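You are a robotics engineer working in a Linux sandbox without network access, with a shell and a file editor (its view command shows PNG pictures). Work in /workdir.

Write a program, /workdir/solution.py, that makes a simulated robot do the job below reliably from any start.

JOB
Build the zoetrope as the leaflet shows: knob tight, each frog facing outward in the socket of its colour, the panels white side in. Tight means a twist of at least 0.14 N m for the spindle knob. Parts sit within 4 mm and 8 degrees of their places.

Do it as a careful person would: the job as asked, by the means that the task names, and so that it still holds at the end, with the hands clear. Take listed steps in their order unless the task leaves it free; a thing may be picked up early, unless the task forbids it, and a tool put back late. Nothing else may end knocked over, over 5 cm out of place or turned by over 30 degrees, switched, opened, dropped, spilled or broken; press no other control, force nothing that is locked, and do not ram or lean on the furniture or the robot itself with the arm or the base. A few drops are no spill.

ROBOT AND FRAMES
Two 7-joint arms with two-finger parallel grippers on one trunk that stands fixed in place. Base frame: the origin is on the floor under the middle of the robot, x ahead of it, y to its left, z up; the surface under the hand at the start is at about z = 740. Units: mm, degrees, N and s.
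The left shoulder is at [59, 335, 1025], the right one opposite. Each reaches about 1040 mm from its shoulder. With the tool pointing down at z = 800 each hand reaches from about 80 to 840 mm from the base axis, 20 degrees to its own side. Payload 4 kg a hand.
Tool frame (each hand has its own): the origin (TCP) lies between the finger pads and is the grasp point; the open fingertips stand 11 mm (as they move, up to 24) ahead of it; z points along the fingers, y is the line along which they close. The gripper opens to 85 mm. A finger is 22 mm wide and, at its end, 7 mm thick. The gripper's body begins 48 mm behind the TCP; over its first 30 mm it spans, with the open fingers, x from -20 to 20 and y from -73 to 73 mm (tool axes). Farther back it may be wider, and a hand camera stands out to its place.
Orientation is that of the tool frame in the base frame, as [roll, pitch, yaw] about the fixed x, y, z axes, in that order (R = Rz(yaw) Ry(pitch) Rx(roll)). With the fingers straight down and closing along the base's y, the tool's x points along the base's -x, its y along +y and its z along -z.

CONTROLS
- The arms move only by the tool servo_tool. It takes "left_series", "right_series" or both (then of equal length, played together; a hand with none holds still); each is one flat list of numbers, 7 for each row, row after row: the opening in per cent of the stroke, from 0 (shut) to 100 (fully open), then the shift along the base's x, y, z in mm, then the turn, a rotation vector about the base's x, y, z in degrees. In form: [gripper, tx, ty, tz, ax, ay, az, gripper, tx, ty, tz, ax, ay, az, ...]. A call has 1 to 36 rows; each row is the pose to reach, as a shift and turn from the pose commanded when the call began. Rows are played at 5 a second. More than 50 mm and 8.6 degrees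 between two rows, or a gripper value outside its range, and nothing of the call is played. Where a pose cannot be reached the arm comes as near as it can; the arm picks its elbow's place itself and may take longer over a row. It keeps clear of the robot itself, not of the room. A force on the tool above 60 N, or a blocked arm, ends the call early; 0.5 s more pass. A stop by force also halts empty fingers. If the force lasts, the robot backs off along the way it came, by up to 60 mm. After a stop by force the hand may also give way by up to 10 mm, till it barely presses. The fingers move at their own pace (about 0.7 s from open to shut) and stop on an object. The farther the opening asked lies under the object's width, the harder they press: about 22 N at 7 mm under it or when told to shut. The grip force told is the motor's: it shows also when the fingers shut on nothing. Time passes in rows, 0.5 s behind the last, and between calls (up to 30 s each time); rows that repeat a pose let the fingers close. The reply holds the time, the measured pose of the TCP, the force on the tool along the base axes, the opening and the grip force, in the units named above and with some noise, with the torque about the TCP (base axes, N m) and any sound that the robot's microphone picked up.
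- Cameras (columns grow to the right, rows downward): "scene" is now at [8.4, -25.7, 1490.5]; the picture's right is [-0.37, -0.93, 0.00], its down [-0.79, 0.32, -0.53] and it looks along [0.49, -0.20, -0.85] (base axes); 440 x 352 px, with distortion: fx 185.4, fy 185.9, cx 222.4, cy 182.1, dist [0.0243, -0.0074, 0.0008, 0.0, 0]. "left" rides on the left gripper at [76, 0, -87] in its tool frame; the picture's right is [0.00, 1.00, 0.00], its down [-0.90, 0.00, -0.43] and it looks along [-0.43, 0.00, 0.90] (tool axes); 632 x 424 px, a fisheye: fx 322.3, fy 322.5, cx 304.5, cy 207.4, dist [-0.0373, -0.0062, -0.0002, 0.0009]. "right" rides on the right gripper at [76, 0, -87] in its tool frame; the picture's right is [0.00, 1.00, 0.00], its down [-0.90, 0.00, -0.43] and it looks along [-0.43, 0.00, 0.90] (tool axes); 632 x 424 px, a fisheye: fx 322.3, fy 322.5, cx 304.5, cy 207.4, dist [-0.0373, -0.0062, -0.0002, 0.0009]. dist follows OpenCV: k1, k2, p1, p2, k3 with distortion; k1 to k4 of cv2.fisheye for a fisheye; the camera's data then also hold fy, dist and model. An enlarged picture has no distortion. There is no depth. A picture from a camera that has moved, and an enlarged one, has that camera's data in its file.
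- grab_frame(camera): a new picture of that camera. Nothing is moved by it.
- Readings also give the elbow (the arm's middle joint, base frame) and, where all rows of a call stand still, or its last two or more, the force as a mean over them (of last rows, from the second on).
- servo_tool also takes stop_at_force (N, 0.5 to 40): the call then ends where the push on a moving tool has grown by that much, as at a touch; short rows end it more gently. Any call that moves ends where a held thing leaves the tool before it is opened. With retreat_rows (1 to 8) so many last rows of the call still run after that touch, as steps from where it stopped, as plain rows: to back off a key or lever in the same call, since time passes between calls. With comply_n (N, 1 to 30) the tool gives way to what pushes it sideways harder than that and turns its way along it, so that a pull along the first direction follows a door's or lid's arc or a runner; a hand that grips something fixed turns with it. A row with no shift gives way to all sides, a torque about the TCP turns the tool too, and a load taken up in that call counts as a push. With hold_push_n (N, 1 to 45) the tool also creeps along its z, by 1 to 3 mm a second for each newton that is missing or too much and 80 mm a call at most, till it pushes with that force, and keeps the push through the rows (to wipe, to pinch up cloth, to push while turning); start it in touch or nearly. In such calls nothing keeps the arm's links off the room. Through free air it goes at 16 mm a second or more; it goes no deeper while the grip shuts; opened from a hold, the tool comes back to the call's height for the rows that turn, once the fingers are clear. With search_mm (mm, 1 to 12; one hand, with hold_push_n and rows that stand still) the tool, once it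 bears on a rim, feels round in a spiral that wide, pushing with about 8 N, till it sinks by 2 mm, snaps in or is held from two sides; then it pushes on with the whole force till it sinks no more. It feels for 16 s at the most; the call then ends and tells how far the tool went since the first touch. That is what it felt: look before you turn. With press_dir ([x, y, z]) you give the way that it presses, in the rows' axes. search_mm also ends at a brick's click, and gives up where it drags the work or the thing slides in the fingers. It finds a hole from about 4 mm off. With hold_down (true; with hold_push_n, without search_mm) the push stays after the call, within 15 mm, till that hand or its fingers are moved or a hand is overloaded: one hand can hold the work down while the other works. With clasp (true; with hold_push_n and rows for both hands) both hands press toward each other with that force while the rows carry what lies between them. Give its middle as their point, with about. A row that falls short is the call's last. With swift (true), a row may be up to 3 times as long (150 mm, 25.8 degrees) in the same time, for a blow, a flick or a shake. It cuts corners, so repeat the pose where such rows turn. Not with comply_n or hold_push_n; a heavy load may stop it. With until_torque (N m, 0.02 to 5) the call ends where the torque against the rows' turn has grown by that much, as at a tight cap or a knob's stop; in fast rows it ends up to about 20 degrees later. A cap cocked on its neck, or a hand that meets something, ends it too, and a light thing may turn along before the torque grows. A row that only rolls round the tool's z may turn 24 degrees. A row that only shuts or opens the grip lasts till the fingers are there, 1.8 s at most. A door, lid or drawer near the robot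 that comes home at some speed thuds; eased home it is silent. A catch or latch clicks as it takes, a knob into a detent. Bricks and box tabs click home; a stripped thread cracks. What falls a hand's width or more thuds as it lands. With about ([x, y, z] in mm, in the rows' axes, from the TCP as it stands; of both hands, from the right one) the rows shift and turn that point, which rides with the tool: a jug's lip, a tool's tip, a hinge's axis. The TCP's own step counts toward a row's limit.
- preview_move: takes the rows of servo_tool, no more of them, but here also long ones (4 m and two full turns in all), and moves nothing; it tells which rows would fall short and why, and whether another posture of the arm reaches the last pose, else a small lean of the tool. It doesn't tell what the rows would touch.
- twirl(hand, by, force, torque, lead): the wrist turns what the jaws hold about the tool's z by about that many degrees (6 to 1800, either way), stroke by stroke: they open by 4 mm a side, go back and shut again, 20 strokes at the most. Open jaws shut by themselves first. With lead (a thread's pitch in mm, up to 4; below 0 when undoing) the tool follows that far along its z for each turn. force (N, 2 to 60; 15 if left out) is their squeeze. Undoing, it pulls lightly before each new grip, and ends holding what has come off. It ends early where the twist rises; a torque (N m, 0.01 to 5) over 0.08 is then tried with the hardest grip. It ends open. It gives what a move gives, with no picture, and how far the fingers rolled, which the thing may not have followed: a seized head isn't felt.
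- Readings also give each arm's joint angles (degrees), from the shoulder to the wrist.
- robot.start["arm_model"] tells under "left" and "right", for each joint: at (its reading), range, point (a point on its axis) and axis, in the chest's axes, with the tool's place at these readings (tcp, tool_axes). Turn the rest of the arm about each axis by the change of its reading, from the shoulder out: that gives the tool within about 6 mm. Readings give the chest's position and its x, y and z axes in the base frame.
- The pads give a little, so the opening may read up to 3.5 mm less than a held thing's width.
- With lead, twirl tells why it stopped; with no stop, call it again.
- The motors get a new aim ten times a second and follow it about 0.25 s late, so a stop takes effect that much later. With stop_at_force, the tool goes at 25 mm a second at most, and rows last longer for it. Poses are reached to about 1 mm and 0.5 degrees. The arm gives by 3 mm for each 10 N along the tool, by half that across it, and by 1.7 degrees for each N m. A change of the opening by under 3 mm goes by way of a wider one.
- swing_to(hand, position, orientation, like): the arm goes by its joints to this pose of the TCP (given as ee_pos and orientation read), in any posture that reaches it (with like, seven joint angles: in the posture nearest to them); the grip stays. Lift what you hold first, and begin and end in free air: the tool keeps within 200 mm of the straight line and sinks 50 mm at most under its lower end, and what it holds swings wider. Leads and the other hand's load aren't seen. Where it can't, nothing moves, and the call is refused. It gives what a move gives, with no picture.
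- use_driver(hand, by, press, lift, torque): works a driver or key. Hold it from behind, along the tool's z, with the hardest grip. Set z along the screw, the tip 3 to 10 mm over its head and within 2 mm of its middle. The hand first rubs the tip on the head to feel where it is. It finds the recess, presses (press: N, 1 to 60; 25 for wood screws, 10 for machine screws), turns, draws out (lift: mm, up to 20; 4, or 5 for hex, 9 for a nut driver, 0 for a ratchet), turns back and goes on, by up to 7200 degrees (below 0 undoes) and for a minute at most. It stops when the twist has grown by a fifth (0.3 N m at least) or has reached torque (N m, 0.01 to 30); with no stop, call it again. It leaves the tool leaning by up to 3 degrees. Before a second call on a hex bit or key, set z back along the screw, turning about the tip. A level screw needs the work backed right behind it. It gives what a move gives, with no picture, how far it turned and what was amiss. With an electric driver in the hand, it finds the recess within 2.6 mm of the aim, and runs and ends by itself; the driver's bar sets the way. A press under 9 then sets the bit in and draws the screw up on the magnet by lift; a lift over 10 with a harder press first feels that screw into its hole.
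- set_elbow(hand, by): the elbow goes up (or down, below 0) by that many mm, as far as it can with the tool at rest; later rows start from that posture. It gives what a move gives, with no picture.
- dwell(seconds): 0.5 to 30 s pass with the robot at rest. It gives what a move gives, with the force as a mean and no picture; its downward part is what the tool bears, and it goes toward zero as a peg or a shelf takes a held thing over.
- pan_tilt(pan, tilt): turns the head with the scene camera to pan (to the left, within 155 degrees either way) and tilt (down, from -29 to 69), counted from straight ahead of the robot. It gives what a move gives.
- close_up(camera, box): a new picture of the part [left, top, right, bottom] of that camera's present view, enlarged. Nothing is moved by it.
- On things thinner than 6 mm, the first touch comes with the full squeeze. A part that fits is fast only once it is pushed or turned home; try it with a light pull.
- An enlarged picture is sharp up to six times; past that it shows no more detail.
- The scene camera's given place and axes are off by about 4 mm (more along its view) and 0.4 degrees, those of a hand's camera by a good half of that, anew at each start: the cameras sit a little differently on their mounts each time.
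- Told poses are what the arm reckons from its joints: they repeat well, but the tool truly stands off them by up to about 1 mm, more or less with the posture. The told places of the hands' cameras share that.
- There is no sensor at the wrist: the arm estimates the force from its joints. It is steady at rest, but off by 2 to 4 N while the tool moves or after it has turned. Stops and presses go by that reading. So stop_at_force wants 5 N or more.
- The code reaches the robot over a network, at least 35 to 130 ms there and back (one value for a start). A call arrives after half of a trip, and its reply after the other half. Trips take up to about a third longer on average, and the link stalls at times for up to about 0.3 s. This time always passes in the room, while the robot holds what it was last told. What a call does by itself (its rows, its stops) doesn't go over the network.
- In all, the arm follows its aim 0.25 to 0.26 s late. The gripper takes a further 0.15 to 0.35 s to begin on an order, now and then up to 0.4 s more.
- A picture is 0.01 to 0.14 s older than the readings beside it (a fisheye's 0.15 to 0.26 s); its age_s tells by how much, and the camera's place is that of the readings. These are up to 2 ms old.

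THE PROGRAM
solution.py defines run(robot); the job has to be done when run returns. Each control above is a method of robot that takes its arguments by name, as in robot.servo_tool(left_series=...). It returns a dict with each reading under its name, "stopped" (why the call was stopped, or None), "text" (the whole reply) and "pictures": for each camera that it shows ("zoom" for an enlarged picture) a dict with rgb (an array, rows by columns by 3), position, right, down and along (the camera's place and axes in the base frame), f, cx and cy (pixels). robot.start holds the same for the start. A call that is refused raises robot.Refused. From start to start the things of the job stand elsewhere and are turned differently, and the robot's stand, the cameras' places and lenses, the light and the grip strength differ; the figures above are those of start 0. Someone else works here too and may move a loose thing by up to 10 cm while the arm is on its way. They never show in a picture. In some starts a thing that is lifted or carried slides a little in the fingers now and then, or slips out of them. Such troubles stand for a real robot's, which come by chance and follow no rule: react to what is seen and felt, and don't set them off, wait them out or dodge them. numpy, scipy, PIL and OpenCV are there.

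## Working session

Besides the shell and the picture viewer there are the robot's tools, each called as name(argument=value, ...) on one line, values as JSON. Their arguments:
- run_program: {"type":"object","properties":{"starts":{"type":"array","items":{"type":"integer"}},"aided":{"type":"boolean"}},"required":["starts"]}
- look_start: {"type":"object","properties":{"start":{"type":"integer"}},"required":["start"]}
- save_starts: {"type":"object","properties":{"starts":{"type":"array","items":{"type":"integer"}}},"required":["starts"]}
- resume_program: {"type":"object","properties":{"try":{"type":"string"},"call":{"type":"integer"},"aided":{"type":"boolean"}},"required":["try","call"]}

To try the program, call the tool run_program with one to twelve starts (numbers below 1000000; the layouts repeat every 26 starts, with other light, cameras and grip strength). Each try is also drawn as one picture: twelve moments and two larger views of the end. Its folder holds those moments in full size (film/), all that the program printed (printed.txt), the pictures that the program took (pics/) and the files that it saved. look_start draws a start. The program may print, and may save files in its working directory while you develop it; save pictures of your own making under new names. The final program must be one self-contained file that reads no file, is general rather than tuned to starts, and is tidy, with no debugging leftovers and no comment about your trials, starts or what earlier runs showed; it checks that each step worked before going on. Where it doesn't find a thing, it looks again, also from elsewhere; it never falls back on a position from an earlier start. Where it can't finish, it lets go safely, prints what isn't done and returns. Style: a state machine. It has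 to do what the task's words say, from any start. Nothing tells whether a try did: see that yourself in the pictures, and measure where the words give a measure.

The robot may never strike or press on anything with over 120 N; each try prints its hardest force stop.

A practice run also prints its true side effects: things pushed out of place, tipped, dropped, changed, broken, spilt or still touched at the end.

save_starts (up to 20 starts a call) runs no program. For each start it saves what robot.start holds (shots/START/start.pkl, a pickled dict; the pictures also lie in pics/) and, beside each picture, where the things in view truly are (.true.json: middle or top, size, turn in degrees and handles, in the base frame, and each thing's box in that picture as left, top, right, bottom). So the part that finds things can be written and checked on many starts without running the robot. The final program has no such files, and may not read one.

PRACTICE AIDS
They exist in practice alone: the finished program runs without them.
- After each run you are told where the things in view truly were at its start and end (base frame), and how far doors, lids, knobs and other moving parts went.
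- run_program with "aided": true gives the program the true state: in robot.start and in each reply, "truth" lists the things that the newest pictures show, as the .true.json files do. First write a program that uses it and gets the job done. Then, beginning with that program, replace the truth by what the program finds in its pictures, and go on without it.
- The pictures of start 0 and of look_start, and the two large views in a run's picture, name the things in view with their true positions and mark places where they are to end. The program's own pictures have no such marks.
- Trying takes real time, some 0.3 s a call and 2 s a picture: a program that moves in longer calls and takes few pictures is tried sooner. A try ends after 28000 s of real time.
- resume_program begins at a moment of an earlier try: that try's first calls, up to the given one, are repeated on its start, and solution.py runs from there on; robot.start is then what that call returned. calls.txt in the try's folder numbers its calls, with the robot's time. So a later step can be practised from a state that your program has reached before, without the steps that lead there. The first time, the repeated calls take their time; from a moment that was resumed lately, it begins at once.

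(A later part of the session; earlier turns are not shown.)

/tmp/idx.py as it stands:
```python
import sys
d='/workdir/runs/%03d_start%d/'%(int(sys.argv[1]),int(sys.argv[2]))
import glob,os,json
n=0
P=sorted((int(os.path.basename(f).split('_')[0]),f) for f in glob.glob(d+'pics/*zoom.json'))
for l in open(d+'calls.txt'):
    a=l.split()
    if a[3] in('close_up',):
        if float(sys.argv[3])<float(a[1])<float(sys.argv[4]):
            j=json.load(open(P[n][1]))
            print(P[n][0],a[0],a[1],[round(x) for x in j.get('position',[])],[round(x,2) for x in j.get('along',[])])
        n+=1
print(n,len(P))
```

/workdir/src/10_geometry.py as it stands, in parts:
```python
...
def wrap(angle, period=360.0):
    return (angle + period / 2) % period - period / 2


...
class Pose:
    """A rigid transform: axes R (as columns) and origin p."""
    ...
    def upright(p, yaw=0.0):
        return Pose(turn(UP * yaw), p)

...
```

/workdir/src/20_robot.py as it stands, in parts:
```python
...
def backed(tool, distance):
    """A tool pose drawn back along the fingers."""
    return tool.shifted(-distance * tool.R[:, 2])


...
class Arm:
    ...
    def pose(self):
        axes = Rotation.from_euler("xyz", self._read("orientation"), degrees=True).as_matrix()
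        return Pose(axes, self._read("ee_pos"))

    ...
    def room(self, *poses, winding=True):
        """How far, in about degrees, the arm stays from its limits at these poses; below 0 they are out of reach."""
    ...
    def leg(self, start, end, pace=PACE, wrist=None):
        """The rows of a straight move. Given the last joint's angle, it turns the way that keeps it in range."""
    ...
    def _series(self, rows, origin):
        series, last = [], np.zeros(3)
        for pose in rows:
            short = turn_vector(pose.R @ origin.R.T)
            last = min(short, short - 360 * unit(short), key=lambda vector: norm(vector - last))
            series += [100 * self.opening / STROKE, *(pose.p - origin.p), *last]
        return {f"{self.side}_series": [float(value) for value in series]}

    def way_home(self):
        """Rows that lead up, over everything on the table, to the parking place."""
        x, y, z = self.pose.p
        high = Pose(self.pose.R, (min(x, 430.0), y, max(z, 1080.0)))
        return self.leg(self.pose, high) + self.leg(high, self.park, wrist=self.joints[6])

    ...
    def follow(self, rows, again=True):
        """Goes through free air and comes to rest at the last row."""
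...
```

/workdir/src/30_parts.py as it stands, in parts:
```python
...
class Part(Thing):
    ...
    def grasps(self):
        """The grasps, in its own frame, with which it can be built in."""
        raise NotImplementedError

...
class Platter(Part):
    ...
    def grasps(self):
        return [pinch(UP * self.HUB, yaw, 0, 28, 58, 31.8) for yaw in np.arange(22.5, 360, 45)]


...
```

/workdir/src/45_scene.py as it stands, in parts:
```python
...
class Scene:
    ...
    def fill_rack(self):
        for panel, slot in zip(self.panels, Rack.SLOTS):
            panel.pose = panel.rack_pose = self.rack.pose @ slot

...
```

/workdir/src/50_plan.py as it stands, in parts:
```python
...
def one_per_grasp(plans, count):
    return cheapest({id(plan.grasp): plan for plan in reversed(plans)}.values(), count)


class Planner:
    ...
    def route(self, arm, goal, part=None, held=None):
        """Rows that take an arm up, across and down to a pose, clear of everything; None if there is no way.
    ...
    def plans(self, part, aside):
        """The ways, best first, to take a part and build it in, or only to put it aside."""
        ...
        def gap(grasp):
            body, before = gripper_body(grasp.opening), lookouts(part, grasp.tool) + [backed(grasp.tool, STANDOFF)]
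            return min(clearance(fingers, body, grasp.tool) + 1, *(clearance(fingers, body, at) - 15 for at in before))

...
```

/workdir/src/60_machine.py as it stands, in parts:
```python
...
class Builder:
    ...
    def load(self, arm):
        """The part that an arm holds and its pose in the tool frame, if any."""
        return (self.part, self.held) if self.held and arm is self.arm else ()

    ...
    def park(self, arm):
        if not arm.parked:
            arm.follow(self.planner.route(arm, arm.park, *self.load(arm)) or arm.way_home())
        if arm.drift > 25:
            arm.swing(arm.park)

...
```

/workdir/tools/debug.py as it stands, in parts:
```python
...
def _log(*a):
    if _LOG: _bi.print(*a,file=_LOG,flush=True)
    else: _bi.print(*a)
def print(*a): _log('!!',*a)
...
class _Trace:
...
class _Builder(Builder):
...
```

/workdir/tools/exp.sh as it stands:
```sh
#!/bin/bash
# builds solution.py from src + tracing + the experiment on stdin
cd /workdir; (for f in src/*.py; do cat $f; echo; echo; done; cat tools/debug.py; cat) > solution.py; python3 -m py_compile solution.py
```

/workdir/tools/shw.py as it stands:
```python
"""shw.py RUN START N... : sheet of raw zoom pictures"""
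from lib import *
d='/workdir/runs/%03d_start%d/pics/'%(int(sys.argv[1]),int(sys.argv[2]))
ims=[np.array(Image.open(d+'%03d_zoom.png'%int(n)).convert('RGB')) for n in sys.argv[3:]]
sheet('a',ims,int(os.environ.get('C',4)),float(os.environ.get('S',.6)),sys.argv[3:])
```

```bash
cd /workdir/tools; awk '$2>550 && $2<636' ../runs/033_start150/calls.txt | awk '{printf "%s:%s:%s  ", $1,$2,substr($4,1,2)}'; echo; echo;  awk '$2>400 && $2<1000' ../runs/036_start176/calls.txt | awk '{printf "%s:%.0f:%s ", $1,$2,substr($4,1,2)}'; echo; S=.55 python3 shw.py 36 168 560 577 590 591 595 597 603 608 615 843 849 851 864 866 928 935; cp ../pics/a.png ../pics/b.png; python3 /tmp/idx.py 36 168 900 1010 | awk '{printf "%s | ", $0}'; python3 /tmp/idx.py 36 168 1680 2100 | awk '{printf "%s | ", $0}'
```

```text
211:550.6:cl  212:551.8:pr  213:551.9:pr  214:552.1:pr  215:557.5:se  216:560.4:se  217:560.5:cl  218:562.0:se  219:562.1:cl  220:563.7:pr  221:563.9:pr  222:564.0:pr  223:564.1:pr  224:564.3:pr  225:564.6:pr  226:564.7:pr  227:564.9:pr  228:570.8:se  229:572.2:se  230:578.1:sw  231:578.2:pr  232:578.4:pr  233:578.5:pr  234:578.8:pr  235:579.0:pr  236:579.1:pr  237:579.2:pr  238:579.4:pr  239:585.1:pr  240:585.3:pr  241:585.4:pr  242:585.6:pr  243:591.7:se  244:591.8:cl  245:593.3:se  246:593.4:cl  247:601.6:se  248:607.2:sw  249:607.4:pr  250:607.5:pr  251:607.6:pr  252:607.8:pr  253:607.9:pr  254:608.1:pr  255:608.2:pr  256:616.3:se  257:618.1:se  258:618.2:cl  259:621.1:se  260:623.3:se  261:624.5:se  262:626.6:se  263:628.2:se  264:628.4:pr  265:633.9:se  266:634.0:cl  267:634.4:cl  

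143:401:dw 144:402:dw 145:403:dw 146:404:dw 147:405:dw 148:406:se 149:406:cl 150:407:cl 151:409:pr 152:411:se 153:411:cl 154:412:se 155:412:cl 156:414:pr 157:419:se 158:420:se 159:420:cl 160:422:se 161:424:se 162:425:se 163:427:se 164:429:se 165:429:pr 166:432:se 167:432:cl 168:433:cl 169:435:se 170:435:cl 171:435:cl 172:437:se 173:438:se 174:439:se 175:442:se 176:443:cl 177:446:se 178:448:se 179:448:cl 180:448:cl 181:456:se 182:458:sw 183:458:pr 184:458:pr 185:459:pr 186:459:pr 187:464:se 188:464:cl 189:466:se 190:466:cl 191:475:se 192:481:sw 193:481:pr 194:481:pr 195:481:pr 196:481:pr 197:481:pr 198:481:pr 199:481:pr 200:481:pr 201:491:pr 202:491:pr 203:491:pr 204:497:se 205:497:cl 206:499:se 207:499:cl 208:501:pr 209:501:pr 210:501:pr 211:501:pr 212:501:pr 213:501:pr 214:501:pr 215:501:pr 216:507:se 217:507:pr 218:507:pr 219:507:pr 220:507:pr 221:507:pr 222:507:pr 223:507:pr 224:507:pr 225:516:pr 226:516:pr 227:516:pr 228:521:se 229:521:cl 230:523:se 231:523:cl 232:524:pr 233:524:pr 234:524:pr 235:524:pr 236:525:pr 237:525:pr 238:525:pr 239:525:pr 240:530:se 241:530:pr 242:530:pr 243:530:pr 244:530:pr 245:531:pr 246:531:pr 247:531:pr 248:531:pr 249:540:pr 250:543:se 251:543:cl 252:545:se 253:545:cl 254:546:pr 255:550:se 256:552:se 257:552:cl 258:553:se 259:555:se 260:557:se 261:559:se 262:560:se 263:560:pr 264:563:se 265:563:cl 266:564:cl 267:566:se 268:566:cl 269:566:cl 270:568:se 271:568:se 272:570:se 273:574:se 274:574:cl 275:576:se 276:577:se 277:577:cl 278:578:cl 279:580:pr 280:582:se 281:582:cl 282:584:se 283:584:cl 284:585:pr 285:590:se 286:592:se 287:592:cl 288:594:se 289:596:se 290:597:se 291:599:se 292:600:se 293:600:pr 294:604:se 295:604:cl 296:604:cl 297:608:se 298:608:cl 299:609:cl 300:612:se 301:613:se 302:614:se 303:618:se 304:618:cl 305:622:se 306:624:se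 307:624:cl 308:625:cl 309:626:pr 310:629:se 311:629:cl 312:630:se 313:630:cl 314:632:pr 315:636:se 316:638:se 317:638:cl 318:640:se 319:642:se 320:643:se 321:646:se 322:647:se 323:648:pr 324:654:se 325:656:se 326:656:cl 327:656:cl 328:660:se 329:660:cl 330:660:cl 331:664:se 332:665:se 333:665:se 334:670:se 335:670:cl 336:673:se 337:675:se 338:675:cl 339:676:cl 340:677:pr 341:680:se 342:680:cl 343:681:se 344:681:cl 345:682:pr 346:686:se 347:688:se 348:688:cl 349:690:se 350:692:se 351:693:se 352:695:se 353:696:se 354:696:pr 355:700:se 356:700:cl 357:701:cl 358:703:se 359:703:cl 360:703:cl 361:705:se 362:706:se 363:707:se 364:711:se 365:711:cl 366:713:se 367:715:se 368:715:cl 369:716:cl 370:722:se 371:724:sw 372:724:pr 373:724:pr 374:724:pr 375:724:pr 376:730:se 377:730:cl 378:731:se 379:731:cl 380:733:pr 381:733:pr 382:733:pr 383:733:pr 384:733:pr 385:733:pr 386:733:pr 387:733:pr 388:739:se 389:739:pr 390:739:pr 391:739:pr 392:739:pr 393:739:pr 394:739:pr 395:739:pr 396:740:pr 397:748:pr 398:748:pr 399:748:pr 400:754:se 401:754:cl 402:755:se 403:755:cl 404:756:pr 405:756:pr 406:756:pr 407:756:pr 408:756:pr 409:756:pr 410:756:pr 411:756:pr 412:762:se 413:762:pr 414:762:pr 415:762:pr 416:762:pr 417:762:pr 418:762:pr 419:762:pr 420:762:pr 421:770:pr 422:770:pr 423:770:pr 424:776:se 425:776:cl 426:777:se 427:777:cl 428:778:pr 429:778:pr 430:778:pr 431:779:pr 432:779:pr 433:779:pr 434:779:pr 435:779:pr 436:784:se 437:784:pr 438:784:pr 439:784:pr 440:785:pr 441:785:pr 442:785:pr 443:785:pr 444:785:pr 445:793:pr 446:797:se 447:797:cl 448:798:se 449:799:cl 450:802:se 451:803:pr 452:804:se 453:804:cl 454:805:se 455:805:cl 456:806:pr 457:809:se 458:811:se 459:811:cl 460:812:se 461:815:se 462:816:se 463:818:se 464:819:se 465:820:pr 466:823:se 467:823:cl 468:824:cl 469:830:se 470:830:cl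 471:830:cl 472:833:se 473:834:se 474:835:se 475:839:se 476:839:cl 477:843:se 478:845:se 479:845:cl 480:845:cl 481:846:pr 482:849:se 483:849:cl 484:850:se 485:850:cl 486:851:pr 487:856:se 488:858:se 489:858:cl 490:860:se 491:862:se 492:863:se 493:865:se 494:866:se 495:866:pr 496:872:se 497:872:cl 498:872:cl 499:876:se 500:876:cl 501:877:cl 502:880:se 503:881:se 504:882:se 505:886:se 506:886:cl 507:890:se 508:891:se 509:891:cl 510:892:cl 511:898:se 512:898:pr 513:898:pr 514:898:pr 515:904:se 516:904:cl 517:905:se 518:905:cl 519:906:pr 520:906:pr 521:906:pr 522:906:pr 523:906:pr 524:906:pr 525:906:pr 526:906:pr 527:912:se 528:914:sw 529:914:pr 530:914:pr 531:914:pr 532:914:pr 533:914:pr 534:914:pr 535:914:pr 536:914:pr 537:922:pr 538:922:pr 539:922:pr 540:927:se 541:927:cl 542:929:se 543:929:cl 544:930:pr 545:930:pr 546:930:pr 547:930:pr 548:930:pr 549:930:pr 550:930:pr 551:930:pr 552:936:se 553:937:sw 554:937:pr 555:938:pr 556:938:pr 557:938:pr 558:938:pr 559:938:pr 560:938:pr 561:938:pr 562:947:pr 563:947:pr 564:947:pr 565:952:se 566:952:cl 567:954:se 568:954:cl 569:955:pr 570:955:pr 571:955:pr 572:955:pr 573:955:pr 574:955:pr 575:955:pr 576:955:pr 577:961:se 578:961:pr 579:961:pr 580:961:pr 581:961:pr 582:961:pr 583:961:pr 584:961:pr 585:961:pr 586:969:pr 587:969:pr 588:969:pr 589:974:se 590:974:cl 591:977:se 592:977:cl 593:978:pr 594:978:pr 595:978:pr 596:979:pr 597:979:pr 598:979:pr 599:979:pr 600:979:pr 601:984:se 602:989:sw 603:989:pr 604:989:pr 605:990:pr 606:990:pr 607:990:pr 608:990:pr 609:990:pr 610:990:pr 611:997:pr 612:997:pr 613:997:pr 
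492 450 908.9 [645, 310, 1037] [-0.3, -0.31, -0.9] | 494 452 910.5 [728, 309, 1037] [-0.3, -0.3, -0.91] | 498 456 915.5 [688, 384, 992] [-0.0, -0.42, -0.91] | 506 464 928.4 [622, 58, 1040] [-0.42, -0.13, -0.9] | 507 465 928.8 [622, 58, 1040] [-0.42, -0.13, -0.9] | 509 467 931.4 [622, 58, 998] [-0.42, -0.13, -0.9] | 510 468 931.8 [622, 58, 998] [-0.42, -0.13, -0.9] | 519 476 946.6 [641, -10, 1016] [-0.41, -0.12, -0.9] | 520 477 947.5 [641, -10, 1016] [-0.41, -0.12, -0.9] | 523 480 951.1 [606, 310, 1037] [-0.41, -0.12, -0.9] | 525 482 952.7 [691, 310, 1036] [-0.41, -0.12, -0.9] | 529 486 958.2 [649, 386, 991] [-0.0, -0.43, -0.9] | 537 494 971.8 [508, 41, 1040] [-0.21, -0.38, -0.9] | 538 495 972.4 [509, 41, 1040] [-0.21, -0.38, -0.9] | 540 497 974.5 [509, 41, 998] [-0.2, -0.38, -0.9] | 541 498 975.0 [509, 41, 998] [-0.2, -0.38, -0.9] | 547 504 985.4 [527, 31, 973] [-0.2, -0.38, -0.9] | 554 510 996.6 [517, 20, 992] [-0.11, -0.26, -0.96] | 560 516 1005.8 [513, 14, 993] [-0.08, -0.22, -0.97] | 302 302 | 935 882 1683.2 [665, 184, 892] [-0.11, -0.62, -0.78] | 946 892 1701.9 [617, -170, 1140] [-0.43, 0.64, -0.64] | 949 895 1703.7 [615, -241, 1070] [-0.43, 0.64, -0.64] | 953 899 1707.1 [616, -173, 1074] [-0.42, 0.64, -0.64] | 964 910 1735.3 [477, -181, 1042] [0.41, -0.13, -0.91] | 965 911 1735.8 [477, -181, 1042] [0.41, -0.13, -0.91] | 967 913 1738.7 [477, -181, 1000] [0.41, -0.12, -0.91] | 968 914 1739.3 [477, -181, 1000] [0.41, -0.12, -0.91] | 976 922 1754.4 [497, -113, 1018] [0.41, -0.13, -0.9] | 977 923 1755.5 [496, -113, 1018] [0.41, -0.13, -0.9] | 980 926 1761.5 [743, 0, 1034] [-0.32, -0.29, -0.9] | 982 928 1763.1 [685, 63, 1035] [-0.31, -0.3, -0.9] | 987 932 1779.8 [557, -51, 1083] [-0.32, -0.29, -0.9] | 989 934 1781.4 [616, -114, 1083] [-0.32, -0.29, -0.9] | 992 937 1792.0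 [644, 9, 975] [-0.18, 0.06, -0.98] | 994 939 1793.6 [668, 89, 977] [-0.17, 0.05, -0.98] | 998 943 1814.4 [598, -42, 1083] [-0.41, 0.13, -0.9] | 1000 945 1816.1 [574, -122, 1082] [-0.41, 0.12, -0.9] | 1003 948 1824.1 [647, -101, 1070] [-0.42, 0.13, -0.9] | 1005 950 1825.7 [726, -126, 1070] [-0.41, 0.13, -0.9] | 1006 951 1825.9 [726, -126, 1070] [-0.41, 0.13, -0.9] | 1009 954 1830.5 [644, 10, 977] [-0.18, 0.06, -0.98] | 1011 956 1832.1 [668, 90, 977] [-0.17, 0.06, -0.98] | 1015 960 1852.9 [598, -43, 1083] [-0.41, 0.13, -0.9] | 1017 962 1854.5 [572, -123, 1083] [-0.41, 0.13, -0.9] | 1020 965 1862.5 [647, -103, 1069] [-0.41, 0.13, -0.9] | 1022 967 1864.1 [728, -126, 1069] [-0.41, 0.13, -0.9] | 1023 968 1864.2 [728, -126, 1069] [-0.41, 0.13, -0.9] | 1026 971 1868.9 [644, 9, 977] [-0.18, 0.06, -0.98] | 1028 973 1870.5 [669, 91, 977] [-0.17, 0.05, -0.98] | 1033 977 1891.9 [597, -43, 1082] [-0.41, 0.12, -0.9] | 1035 979 1893.5 [573, -124, 1082] [-0.42, 0.13, -0.9] | 1038 982 1901.5 [646, -100, 1075] [-0.41, 0.12, -0.9] | 1040 984 1903.1 [726, -126, 1075] [-0.41, 0.13, -0.9] | 1041 985 1903.3 [726, -126, 1075] [-0.41, 0.13, -0.9] | 1044 988 1925.7 [645, 10, 978] [-0.18, 0.05, -0.98] | 1046 990 1927.3 [668, 89, 977] [-0.17, 0.06, -0.98] | 1050 994 1948.3 [596, -42, 1083] [-0.41, 0.12, -0.9] | 1052 996 1949.9 [573, -124, 1082] [-0.42, 0.12, -0.9] | 1055 999 1959.9 [646, -101, 1074] [-0.41, 0.12, -0.9] | 1057 1001 1961.5 [727, -126, 1074] [-0.41, 0.12, -0.9] | 1058 1002 1961.7 [726, -126, 1074] [-0.41, 0.12, -0.9] | 1061 1005 1965.9 [644, 9, 976] [-0.18, 0.06, -0.98] | 1063 1007 1967.7 [668, 90, 976] [-0.17, 0.05, -0.98] | 1067 1011 1987.1 [596, -43, 1082] [-0.41, 0.13, -0.9] | 1069 1013 1988.7 [572, -123, 1082] [-0.41, 0.13, -0.9] | 1073 1016 2001.0 [646, -101, 1074] [-0.41, 0.12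, -0.9] | 1075 1018 2002.6 [727, -126, 1074] [-0.41, 0.13, -0.9] | 1076 1019 2002.8 [726, -126, 1074] [-0.41, 0.13, -0.9] | 302 302 | 
```

View /workdir/pics/b.png

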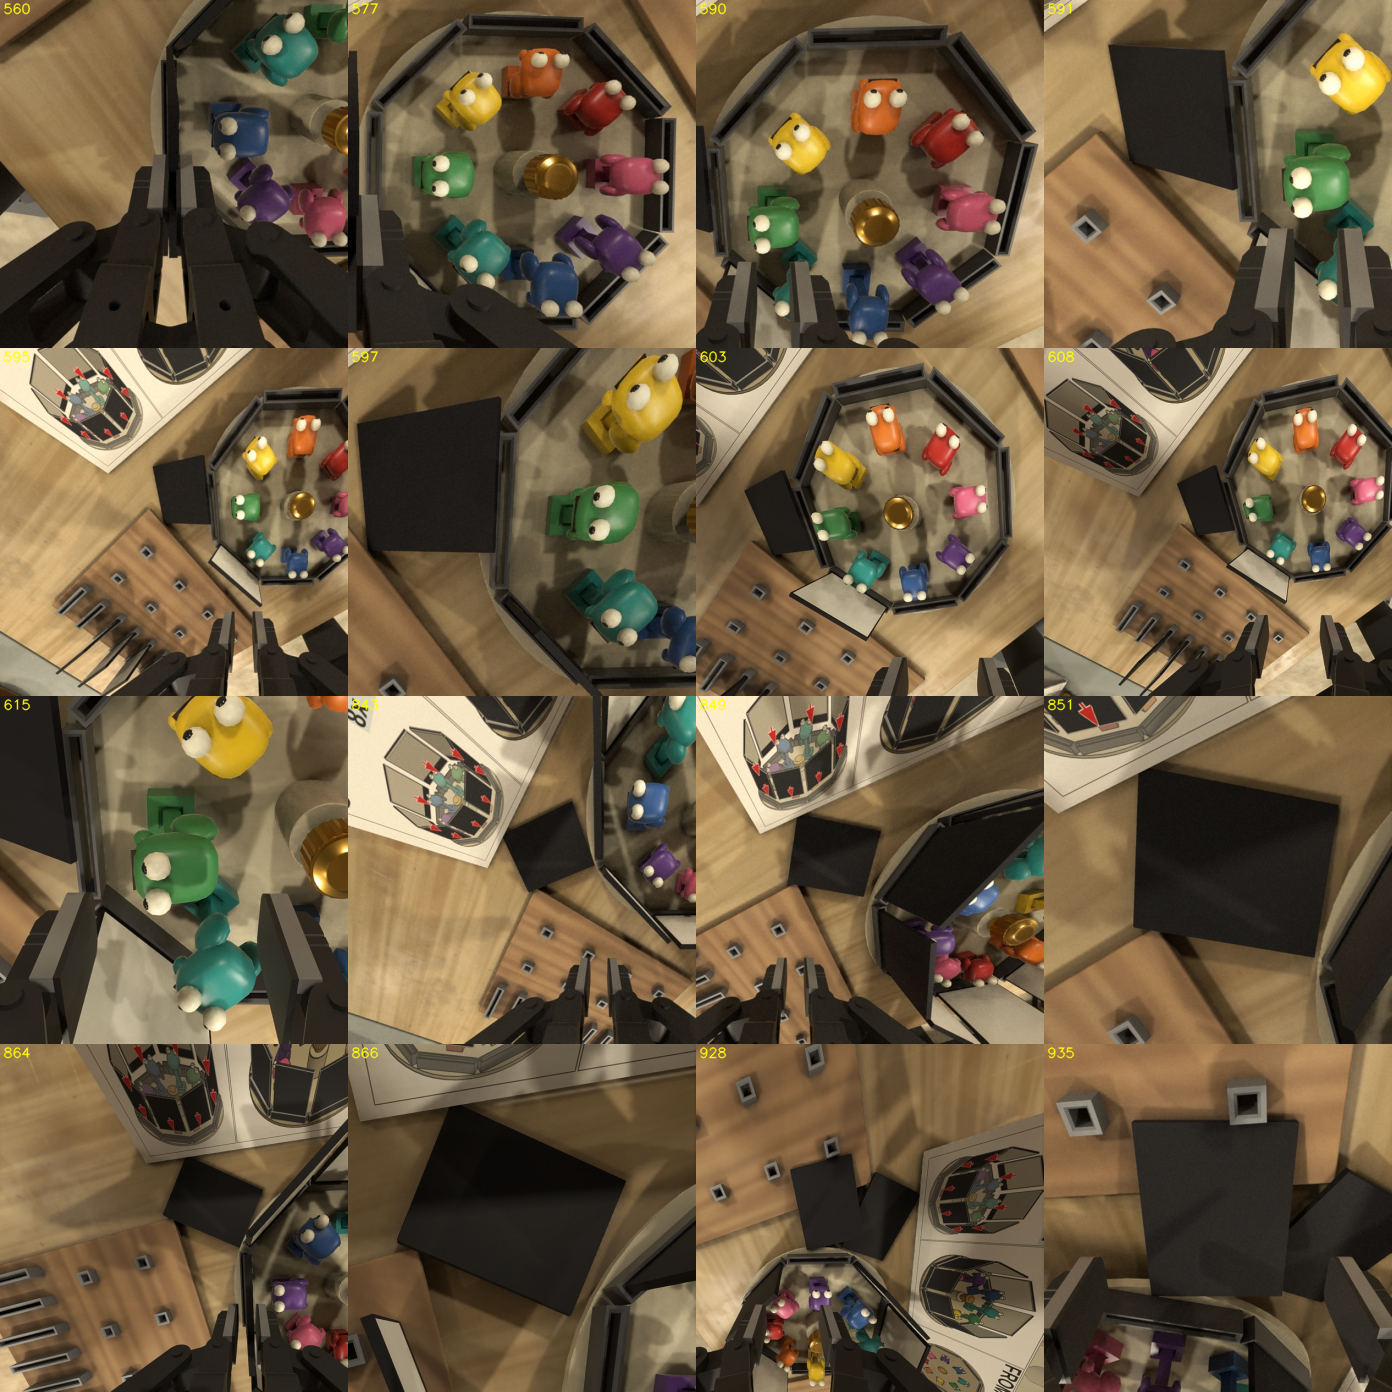

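```bash
cd /workdir/tools; S=.62 python3 shw.py 36 168 529 537 538 540 541 547 554 560 566 572 577 578 580 581 807 814; cp ../pics/a.png ../pics/b.png;  awk '$2>955 && $2<1060' ../runs/036_start168/calls.txt | awk '{printf "%s:%.1f:%s ", $1,$2,substr($4,1,2)}'
cd /workdir; tools/exp.sh <<'E'
def run(robot):
    global _LOG
    _LOG=open('trace.txt','w');tr=_Trace(robot);b=_Builder(tr);sc=b.scene;L,Rr=b.arms
    for a in b.arms: a.follow(a.way_home());b.park(a)
    sc.leaflet.pose=Pose.upright((583,-64,740),0)
    sc.rack.pose=Pose.upright((384,299,740),0.8);sc.fill_rack()
    sc.foot.pose=Pose.upright((428,-110,740),0);sc.board.pose=Pose.upright((375,-506,740),0)
    sc.platter.pose=Pose.upright((428,-110,772),-170);sc.platter.fitted=True
    f=sc.frogs[0];f.pose=Pose.upright((211,312,740),-105)
    def pv(arm,rows,onward,tag):
        some=[rows[int(k)] for k in np.linspace(0,len(rows)-1,min(len(rows),24))]+onward
        t=robot.preview_move(**arm._series(some,arm.pose))['text'];_log(tag,len(some),t[:700])
        return some
    for p in one_per_grasp(b.planner.plans(f,False),8)[:5]:
        t=f.pose@p.grasp.tool;rows=b.planner.route(p.arm,backed(t,50))
        s=pv(p.arm,rows,[t],'%s %.0f %.0f'%(p.arm.side,t.yaw,t.tilt))
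    _log(np.array([x.p for x in s]).round().tolist())
    for g in f.grasps():
        if g.opening==49 and g.cost<25:
            t=f.pose@g.tool
            if t.tilt>160 and abs(wrap(t.yaw))<90:
                pv(L,L.leg(L.pose,backed(t,50)),[t],'left %.0f %.0f z%.0f room %.1f'%(t.yaw,t.tilt,t.p[2],L.room(t)))
E
```

```text
484:956.2:se 485:958.1:se 486:958.2:cl 487:959.6:se 488:961.9:se 489:963.1:se 490:965.1:se 491:966.8:se 492:967.0:pr 493:971.7:se 494:971.8:cl 495:972.4:cl 496:974.4:se 497:974.5:cl 498:975.0:cl 499:977.1:se 500:978.1:se 501:979.2:se 502:983.3:se 503:985.3:se 504:985.4:cl 505:989.0:se 506:990.0:se 507:991.0:se 508:994.3:se 509:996.4:se 510:996.6:cl 511:998.6:se 512:999.6:se 513:1000.7:se 514:1003.2:se 515:1005.7:se 516:1005.8:cl 517:1008.1:se 518:1009.1:se 519:1010.2:se 520:1012.8:se 521:1014.8:se 522:1015.0:cl 523:1017.0:se 524:1018.0:se 525:1019.3:se 526:1022.0:se 527:1024.3:se 528:1024.5:cl 529:1027.5:se 530:1029.6:se 531:1029.9:pr 532:1034.2:se 533:1034.3:cl 534:1036.9:cl 535:1039.8:se 536:1039.9:cl 537:1040.5:cl 538:1042.8:se 539:1043.8:se 540:1044.9:se 541:1051.7:se 542:1053.5:se 543:1055.3:se 544:1057.0:se 545:1057.1:cl 546:1058.1:cl 
```

View /workdir/pics/b.png

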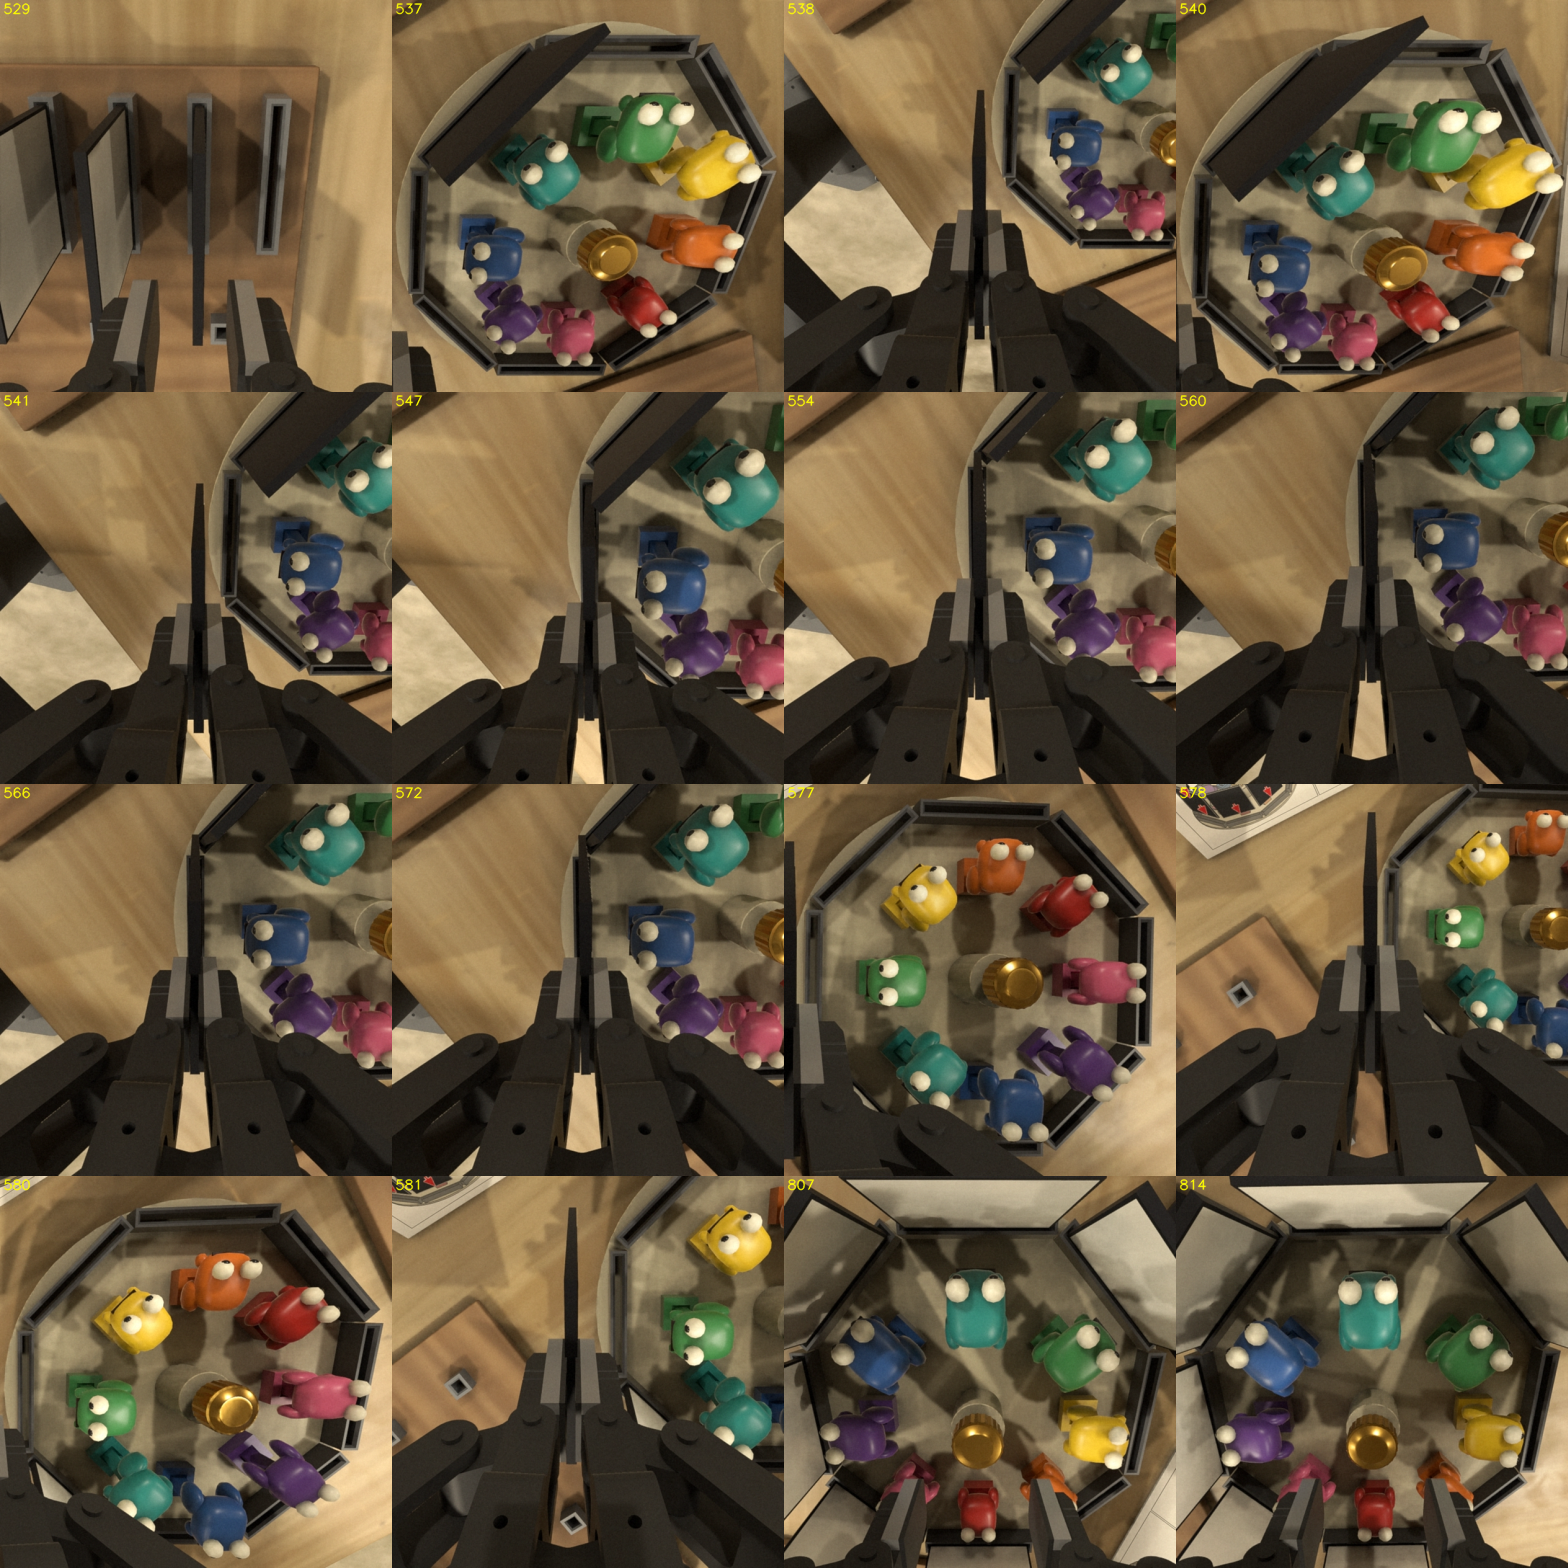

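resume_program(try="036_start176", call=1)

```text
start 176: the program ran to its end; ended at 19 s after 20 calls; force stops 0; side effects: none; picture: runs/037_start176/film.png
truly, at the start (base frame, mm): zoetrope foot middle [428.0, -110.0, 781.0], turned -113.0 degrees; zoetrope platter middle [375.0, -506.0, 771.0], turned -162.0 degrees; hopping frog middle [211.0, 313.0, 761.0], turned -15.0 degrees; drum panel middle [251.0, 297.0, 801.0], turned -89.0 degrees; hopping frog middle [221.0, -62.0, 767.0], turned -74.0 degrees; drum panel middle [289.0, 298.0, 801.0], turned -89.0 degrees; hopping frog middle [386.0, 94.0, 784.0], turned -128.0 degrees; drum panel middle [327.0, 298.0, 801.0], turned -89.0 degrees; hopping frog middle [258.0, 3.0, 777.0], turned 146.0 degrees; drum panel middle [365.0, 299.0, 801.0], turned -89.0 degrees; hopping frog middle [601.0, 299.0, 779.0], turned 27.0 degrees; drum panel middle [403.0, 299.0, 801.0], turned -89.0 degrees; hopping frog middle [436.0, 176.0, 787.0], turned -14.0 degrees; drum panel middle [441.0, 300.0, 801.0], turned -89.0 degrees; hopping frog middle [249.0, 177.0, 781.0], turned 71.0 degrees; drum panel middle [479.0, 300.0, 801.0], turned -89.0 degrees
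truly, at the end (base frame, mm): zoetrope foot middle [428.0, -110.0, 781.0], turned -113.0 degrees; zoetrope platter middle [375.0, -506.0, 771.0], turned -162.0 degrees; hopping frog middle [211.0, 313.0, 761.0], turned -15.0 degrees; drum panel middle [251.0, 297.0, 801.0], turned -89.0 degrees; hopping frog middle [221.0, -62.0, 767.0], turned -74.0 degrees; drum panel middle [289.0, 298.0, 801.0], turned -89.0 degrees; hopping frog middle [386.0, 94.0, 784.0], turned -128.0 degrees; drum panel middle [327.0, 298.0, 801.0], turned -89.0 degrees; hopping frog middle [258.0, 3.0, 777.0], turned 146.0 degrees; drum panel middle [365.0, 299.0, 801.0], turned -89.0 degrees; hopping frog middle [601.0, 299.0, 779.0], turned 27.0 degrees; drum panel middle [403.0, 299.0, 801.0], turned -89.0 degrees; hopping frog middle [436.0, 176.0, 787.0], turned -14.0 degrees; drum panel middle [441.0, 300.0, 801.0], turned -89.0 degrees; hopping frog middle [249.0, 177.0, 781.0], turned 71.0 degrees; drum panel middle [479.0, 300.0, 801.0], turned -89.0 degrees
```

```bash
cd /workdir; cp backup/solution_036.py solution.py; cut -c1-800 runs/037_start176/trace.txt
```

```text
  #1 pic right
  #2 pic scene
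  #3 t6.2 servo l [314.0,469.9,1101.9] [-179.9,0.0,-16.7] F[2.4,-4.5,-0.5] T0.13 w85.2 q[-58,-2,-27,98,-1,83,47]  
  #4 t9.3 servo l [269.8,549.8,1109.8] [179.9,0.2,44.8] F[3.1,-3.4,-0.6] T0.18 w85.2 q[-65,0,-18,95,0,85,2]  
  #5 t15.4 servo r [314.0,-458.5,1101.7] [-179.9,-0.2,16.7] F[-0.6,0.9,1.8] T-0.46 w85.2 q[-63,-3,-33,99,-2,83,47]  
  #6 t18.6 servo r [269.4,-550.2,1109.8] [-179.8,0.0,-45.1] F[-2.3,0.6,0.6] T-0.57 w85.2 q[-71,0,-23,95,0,85,2]  
right 165 180 25 right hand would fall short: row 22, 23, 24, 25 (row 22: the arm would meet the other arm; short by 9.0 mm and 2.0 degrees; no clear posture reaches the last pose from here; it does with the tool turned by [4.0, 14.0, 0.0] degrees about the base axes)
right 165 180 25 right hand would fall short: row 22, 23, 24, 25 (row 22: the arm would meet the other arm; short by 9.0 mm and 2.0 degrees; no clear posture reaches the last pose from here; it does with the tool turned by [4.0, 14.0, 0.0] degrees about the base axes)
right 165 180 25 right hand would fall short: row 21, 22, 23, 25 (row 21: the arm would meet the other arm; short by 9.0 mm and 2.0 degrees; no clear posture reaches the last pose from here; it does with the tool turned by [4.0, 14.0, 0.0] degrees about the base axes)
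right 165 165 25 right hand would fall short: row 21, 22, 23, 24, 25 (row 21: the arm would meet the other arm; short by 41.0 mm and 10.0 degrees; no clear posture reaches the last pose from here; it does with the tool turned by [8.0, 29.0, 0.0] degrees about the base axes)
right 165 180 25 right hand would fall short: row 21, 22, 23, 25 (row 21: the arm would meet the other arm; short by 9.0 mm and 2.0 degrees; no clear posture reaches the last pose from here; it does with the tool turned by [4.0, 14.0, 0.0] degrees about the base axes)
[[268.0, -534.0, 1105.0], [267.0, -517.0, 1100.0], [265.0, -481.0, 1090.0], [263.0, -462.0, 1084.0], [260.0, -419.0, 1072.0], [257.0, -370.0, 1058.0], [255.0, -343.0, 1050.0], [251.0, -284.0, 1033.0], [249.0, -253.0, 1024.0], [245.0, -188.0, 1005.0], [240.0, -120.0, 985.0], [238.0, -85.0, 975.0], [233.0, -18.0, 956.0], [231.0, 14.0, 947.0], [227.0, 75.0, 929.0], [223.0, 131.0, 913.0], [221.0, 156.0, 906.0], [218.0, 202.0, 892.0], [217.0, 223.0, 886.0], [214.0, 260.0, 881.0], [212.0, 295.0, 881.0], [211.0, 311.0, 881.0], [211.0, 311.0, 853.0], [211.0, 311.0, 826.0], [211.0, 311.0, 776.0]]
left -15 180 z769 room -18.9 12 left hand would fall short: row 9, 10, 11, 12 (row 9: joint 4 at its end (1 is at the shoulder); short by 33.0 mm and 5.0 degrees; no clear posture reaches the last pose from here; it does with the tool turned by [4.0, 15.0, 0.0] degrees about the base axes)
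left -15 180 z776 room -18.3 12 left hand would fall short: row 9, 10, 11, 12 (row 9: joint 4 at its end (1 is at the shoulder); short by 29.0 mm and 5.0 degrees; no clear posture reaches the last pose from here; it does with the tool turned by [4.0, 15.0, 0.0] degrees about the base axes)
left -15 180 z780 room -18.0 12 left hand would fall short: row 9, 10, 11, 12 (row 9: joint 4 at its end (1 is at the shoulder); short by 26.0 mm and 4.0 degrees; no clear posture reaches the last pose from here; it does with the tool turned by [4.0, 15.0, 0.0] degrees about the base axes)
left -15 165 z769 room -4.4 12 every row is in reach
left -15 165 z775 room -3.8 12 every row is in reach
left -15 165 z779 room -3.4 12 every row is in reach
left -15 165 z769 room -38.0 12 left hand would fall short: row 7, 8, 9, 10, 11, 12 (row 7: joint 4 at its end (1 is at the shoulder); short by 9.0 mm and 1.0 degrees; no clear posture reaches the last pose from here; it does with the tool turned by [8.0, 29.0, 0.0] degrees about the base axes)
left -15 165 z775 room -38.0 12 left hand would fall short: row 7, 8, 9, 10, 11, 12 (row 7: joint 4 at its end (1 is at the shoulder); short by 6.0 mm and 1.0 degrees; no clear posture reaches the last pose from here; it does with the tool turned by [8.0, 29.0, 0.0] degrees about the base axes)
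left -15 165 z779 room -38.0 12 left hand would fall short: row 8, 9, 10, 11, 12 (row 8: joint 4 at its end (1 is at the shoulder); short by 41.0 mm and 7.0 degrees; no clear posture reaches the last pose from here; it does with the tool turned by [8.0, 29.0, 0.0] degrees about the base axes)
```

```bash
cd /workdir/tools; S=.55 python3 shw.py 36 168 603 605 608 610 787 788 796 797 858 860 871 873 877 879 913 920; cp ../pics/a.png ../pics/b.png; cat > /tmp/e.py <<'E'
from lib import *
H=[]
for f in sorted(glob.glob('/workdir/runs/0[23]*/rec.pkl')):
    D=pickle.load(open(f,'rb'));S=D['snaps']
    for k in range(len(S)-1):
        name,n,sn=S[k]
        if name=='INSERT' and sn['part'].startswith('panel'):
            nn,n2,s2=S[k+1];pics=sum(r[0]=='close_up' for r in D['rec'][n+1:n2+1])
            if not s2['things'][sn['part']][0]: continue
            P=Pose(*s2['things'][sn['part']][0]);h=P.p[2]-s2['things']['platter'][0][1][2]-6
            after=S[k+2][0] if k+2<len(S) else ''
            rot=Pose(*sn['held']).gap(Pose(*s2['held']))[1] if s2['held'] else -1
            if pics==0 and after=='CHOOSE': H.append(h)
            else: print(f.split('/')[3],k,pics,'h%.1f rot%.0f'%(h,rot),nn,after,[s[0][:4] for s in S[k+3:k+8]])
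print(len(H),np.percentile(H,[0,1,5,50,95,99,100]))
E
PYTHONPATH=$PYTHONPATH:. python3 /tmp/e.py; sed -n '/def is_home/,/^$/p;/def check_seat/,/^    def [a-z]*_[a-z]*(self, view/p' ../src/45_scene.py; grep -n "IN_HAND\|AT_REST =\|SEATED =\|MEASURED =" ../src/4*.py
```

```text
020_start0 83 1 h-1.4 rot0 RELEASE RECOVER ['CHOO', 'INSP', 'CHOO', 'LOCA', 'PLAN']
020_start0 93 1 h-1.3 rot0 RELEASE CHOOSE ['LOCA', 'PLAN', 'PICK', 'CARR', 'INSE']
020_start0 100 1 h-0.5 rot1 RELEASE CHOOSE ['LOCA', 'PLAN', 'PICK', 'CARR', 'INSE']
020_start0 107 1 h0.2 rot1 RELEASE RECOVER ['CHOO', 'LOCA', 'CHOO', 'LOCA', 'CHOO']
020_start0 119 1 h0.5 rot2 RELEASE CHOOSE ['LOCA', 'PLAN', 'PICK', 'CARR', 'INSE']
020_start0 126 1 h-0.9 rot1 RELEASE CHOOSE ['LOCA', 'PLAN', 'PICK', 'CARR', 'INSE']
020_start0 133 1 h5.2 rot0 RECOVER CARRY ['INSE', 'RECO', 'CARR', 'INSE', 'RECO']
020_start0 136 1 h8.7 rot1 RECOVER CARRY ['INSE', 'RECO', 'SET_', 'CHOO', 'LOCA']
020_start0 139 1 h7.1 rot3 RECOVER SET_ASIDE ['CHOO', 'LOCA', 'PLAN', 'PICK', 'CARR']
020_start0 147 1 h8.9 rot0 RECOVER CARRY ['INSE', 'RECO', 'CARR', 'INSE', 'RECO']
020_start0 150 1 h9.6 rot0 RECOVER CARRY ['INSE', 'RECO', 'SET_', 'RECO', 'CARR']
020_start0 153 1 h11.9 rot3 RECOVER SET_ASIDE ['RECO', 'CARR', 'INSE', 'RELE', 'CHOO']
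020_start0 158 1 h1.0 rot4 RELEASE CHOOSE ['LOCA', 'PLAN', 'PICK', 'CARR', 'INSE']
020_start0 165 1 h-4.1 rot9 RELEASE CHOOSE ['INSP', 'CHOO', 'LOCA', 'CHOO', 'FINI']
020_start15 89 1 h-1.4 rot1 RELEASE CHOOSE ['LOCA', 'PLAN', 'PICK', 'CARR', 'INSE']
020_start15 96 1 h-0.6 rot0 RELEASE CHOOSE ['LOCA', 'PLAN', 'PICK', 'CARR', 'INSE']
020_start15 103 1 h-1.3 rot0 RELEASE CHOOSE ['LOCA', 'PLAN', 'PICK', 'CARR', 'INSE']
020_start15 110 1 h-0.8 rot0 RELEASE CHOOSE ['LOCA', 'PLAN', 'PICK', 'CARR', 'INSE']
020_start15 117 1 h-4.6 rot9 RELEASE CHOOSE ['LOCA', 'PLAN', 'SPIN', 'PLAN', 'PICK']
020_start15 126 1 h-1.1 rot1 RELEASE CHOOSE ['LOCA', 'PLAN', 'PICK', 'CARR', 'INSE']
020_start15 133 1 h7.6 rot0 RECOVER CARRY ['INSE', 'RECO', 'CARR', 'INSE', 'RECO']
020_start15 136 1 h12.4 rot4 RECOVER CARRY ['INSE', 'RECO', 'SET_', 'CHOO', 'LOCA']
020_start15 139 1 h12.1 rot4 RECOVER SET_ASIDE ['CHOO', 'LOCA', 'PLAN', 'PICK', 'CARR']
020_start15 147 1 h-0.4 rot0 RELEASE RECOVER ['CHOO', 'LOCA', 'PLAN', 'PICK', 'RECO']
020_start15 165 1 h-4.2 rot7 RELEASE CHOOSE ['LOCA', 'CHOO', 'INSP', 'CHOO', 'LOCA']
022_start1 119 0 h0.3 rot0 RELEASE RECOVER ['CHOO', 'LOCA', 'CHOO', 'LOCA', 'PLAN']
022_start1 136 0 h30.6 rot0 RECOVER CARRY ['INSE', 'RELE', 'CHOO', 'LOCA', 'PLAN']
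022_start1 148 0 h-0.2 rot0 RELEASE RECOVER ['CHOO', 'LOCA', 'RECO', 'CHOO', 'LOCA']
022_start18 124 0 h29.4 rot0 RECOVER CARRY ['INSE', 'RELE', 'CHOO', 'LOCA', 'PLAN']
022_start20 118 0 h-0.5 rot0 RELEASE RECOVER ['CHOO', 'LOCA', 'PLAN', 'PICK', 'CARR']
022_start24 171 5 h12.9 rot2 RECOVER CARRY ['INSE', 'RECO', 'CARR', 'INSE', 'RELE']
022_start24 174 5 h12.7 rot3 RECOVER CARRY ['INSE', 'RELE', 'CHOO', 'LOCA', 'PLAN']
022_start5 141 0 h3.4 rot0 RELEASE RECOVER ['CHOO', 'LOCA', 'CHOO', 'LOCA', 'PLAN']
023_start61 121 5 h19.2 rot1 RECOVER CARRY ['INSE', 'RELE', 'CHOO', 'LOCA', 'PLAN']
023_start61 124 1 h0.1 rot1 RELEASE CHOOSE ['LOCA', 'PLAN', 'PICK', 'CARR', 'RECO']
023_start77 188 0 h29.1 rot0 RECOVER CARRY ['INSE', 'RELE', 'CHOO', 'LOCA', 'RECO']
025_start100 201 0 h-3.2 rot0 RELEASE RECOVER []
025_start94 193 0 h2.9 rot0 RELEASE RECOVER ['CHOO', 'LOCA', 'PLAN', 'PICK', 'RECO']
025_start98 158 0 h33.1 rot0 RECOVER CARRY ['INSE', 'RELE', 'CHOO', 'LOCA', 'PLAN']
026_start102 217 2 h-2.4 rot3 RELEASE CHOOSE ['INSP', 'CHOO', 'LOCA', 'CHOO', 'LOCA']
026_start106 126 0 h-1.6 rot0 RELEASE RECOVER ['CHOO', 'LOCA', 'PLAN', 'PICK', 'CARR']
026_start110 111 0 h-1.2 rot0 RELEASE RECOVER ['CHOO', 'INSP', 'CHOO', 'LOCA', 'CHOO']
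026_start112 179 5 h10.9 rot1 RECOVER CARRY ['INSE', 'RELE', 'CHOO', 'INSP', 'CHOO']
029_start126 141 2 h-1.6 rot0 RELEASE CHOOSE ['LOCA', 'PLAN', 'PICK', 'CARR', 'INSE']
029_start131 209 0 h-0.8 rot0 RELEASE RECOVER ['CHOO', 'LOCA', 'CHOO', 'LOCA', 'PLAN']
029_start137 150 0 h3.6 rot0 RELEASE RECOVER ['CHOO', 'LOCA', 'PLAN', 'PICK', 'OFFE']
029_start137 159 4 h5.8 rot1 RELEASE RECOVER ['CHOO', 'LOCA', 'PLAN', 'PICK', 'OFFE']
030_start141 218 5 h8.4 rot1 RECOVER CARRY ['INSE', 'RECO', 'CARR', 'INSE', 'RECO']
030_start141 221 5 h9.8 rot1 RECOVER CARRY ['INSE', 'RECO', 'SET_', 'CHOO', 'INSP']
030_start141 224 5 h8.8 rot9 RECOVER SET_ASIDE ['CHOO', 'INSP', 'CHOO', 'LOCA', 'CHOO']
030_start149 232 5 h12.2 rot6 RECOVER CARRY ['INSE', 'RELE', 'CHOO', 'INSP', 'CHOO']
522 [-8.36 -3.18 -2.11 -1.08 -0.08  1.09  2.1 ]
    def is_home(self, part, station):
        seat = self.seat(part, station)
        off = part.place - seat(part.middle)
        return norm(off * (1, 1, 0.85 if off[2] > 0 else 0.3)) < 3.3 and part.pose.gap(seat)[1] < 7

    def check_seat(self, views, part, station, rival=NOTHING):
        """Looks whether a part is home at a station, rather than where a rival fit has it, and takes note of it."""
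        seat = self.seat(part, station)
        start = white_side_first(views, seat) if isinstance(part, Panel) else seat
        pose, merit = self.remeasure(views, part, start, fingers_down(seat.yaw), SEATED)
        part.station, part.fitted = station, False
        elsewhere = rival.merit > merit + 0.1 and np.greater(rival.pose.gap(pose), (8, 12)).any()
        if merit > 0.75 * part.sure and not elsewhere:
            part.pose = pose
            part.fitted = self.is_home(part, station)
        return part.fitted

    def measure_platter(self, views, screens):
../src/40_vision.py:412:IN_HAND = doubt((2.5, 1.5, 0.4, 1.0, 0.3, 1.0), z=(0, 5, -5, 10, 15), pitch=range(-12, 13, 3))
../src/40_vision.py:413:BY_THE_HIPS = IN_HAND._replace(prior=(0.4, 1.5, 0.4, 1.0, 0.3, 1.0))
../src/40_vision.py:414:AT_REST = doubt((0.1, 0.1, 4.0, 2.0, 2.0, 0.3), x=(0, -2.5, 2.5), y=(0, -2.5, 2.5))
../src/40_vision.py:415:SEATED = doubt((1.5, 1.5, 0.3, 0.5, 0.5, 0.1), x=(0, -2.5, 2.5), z=(0, -5, -10, -15), margin=0.12)
../src/40_vision.py:416:MEASURED = doubt((1.5, 1.5, 1.5, 2.0, 2.0, 0.5))
```

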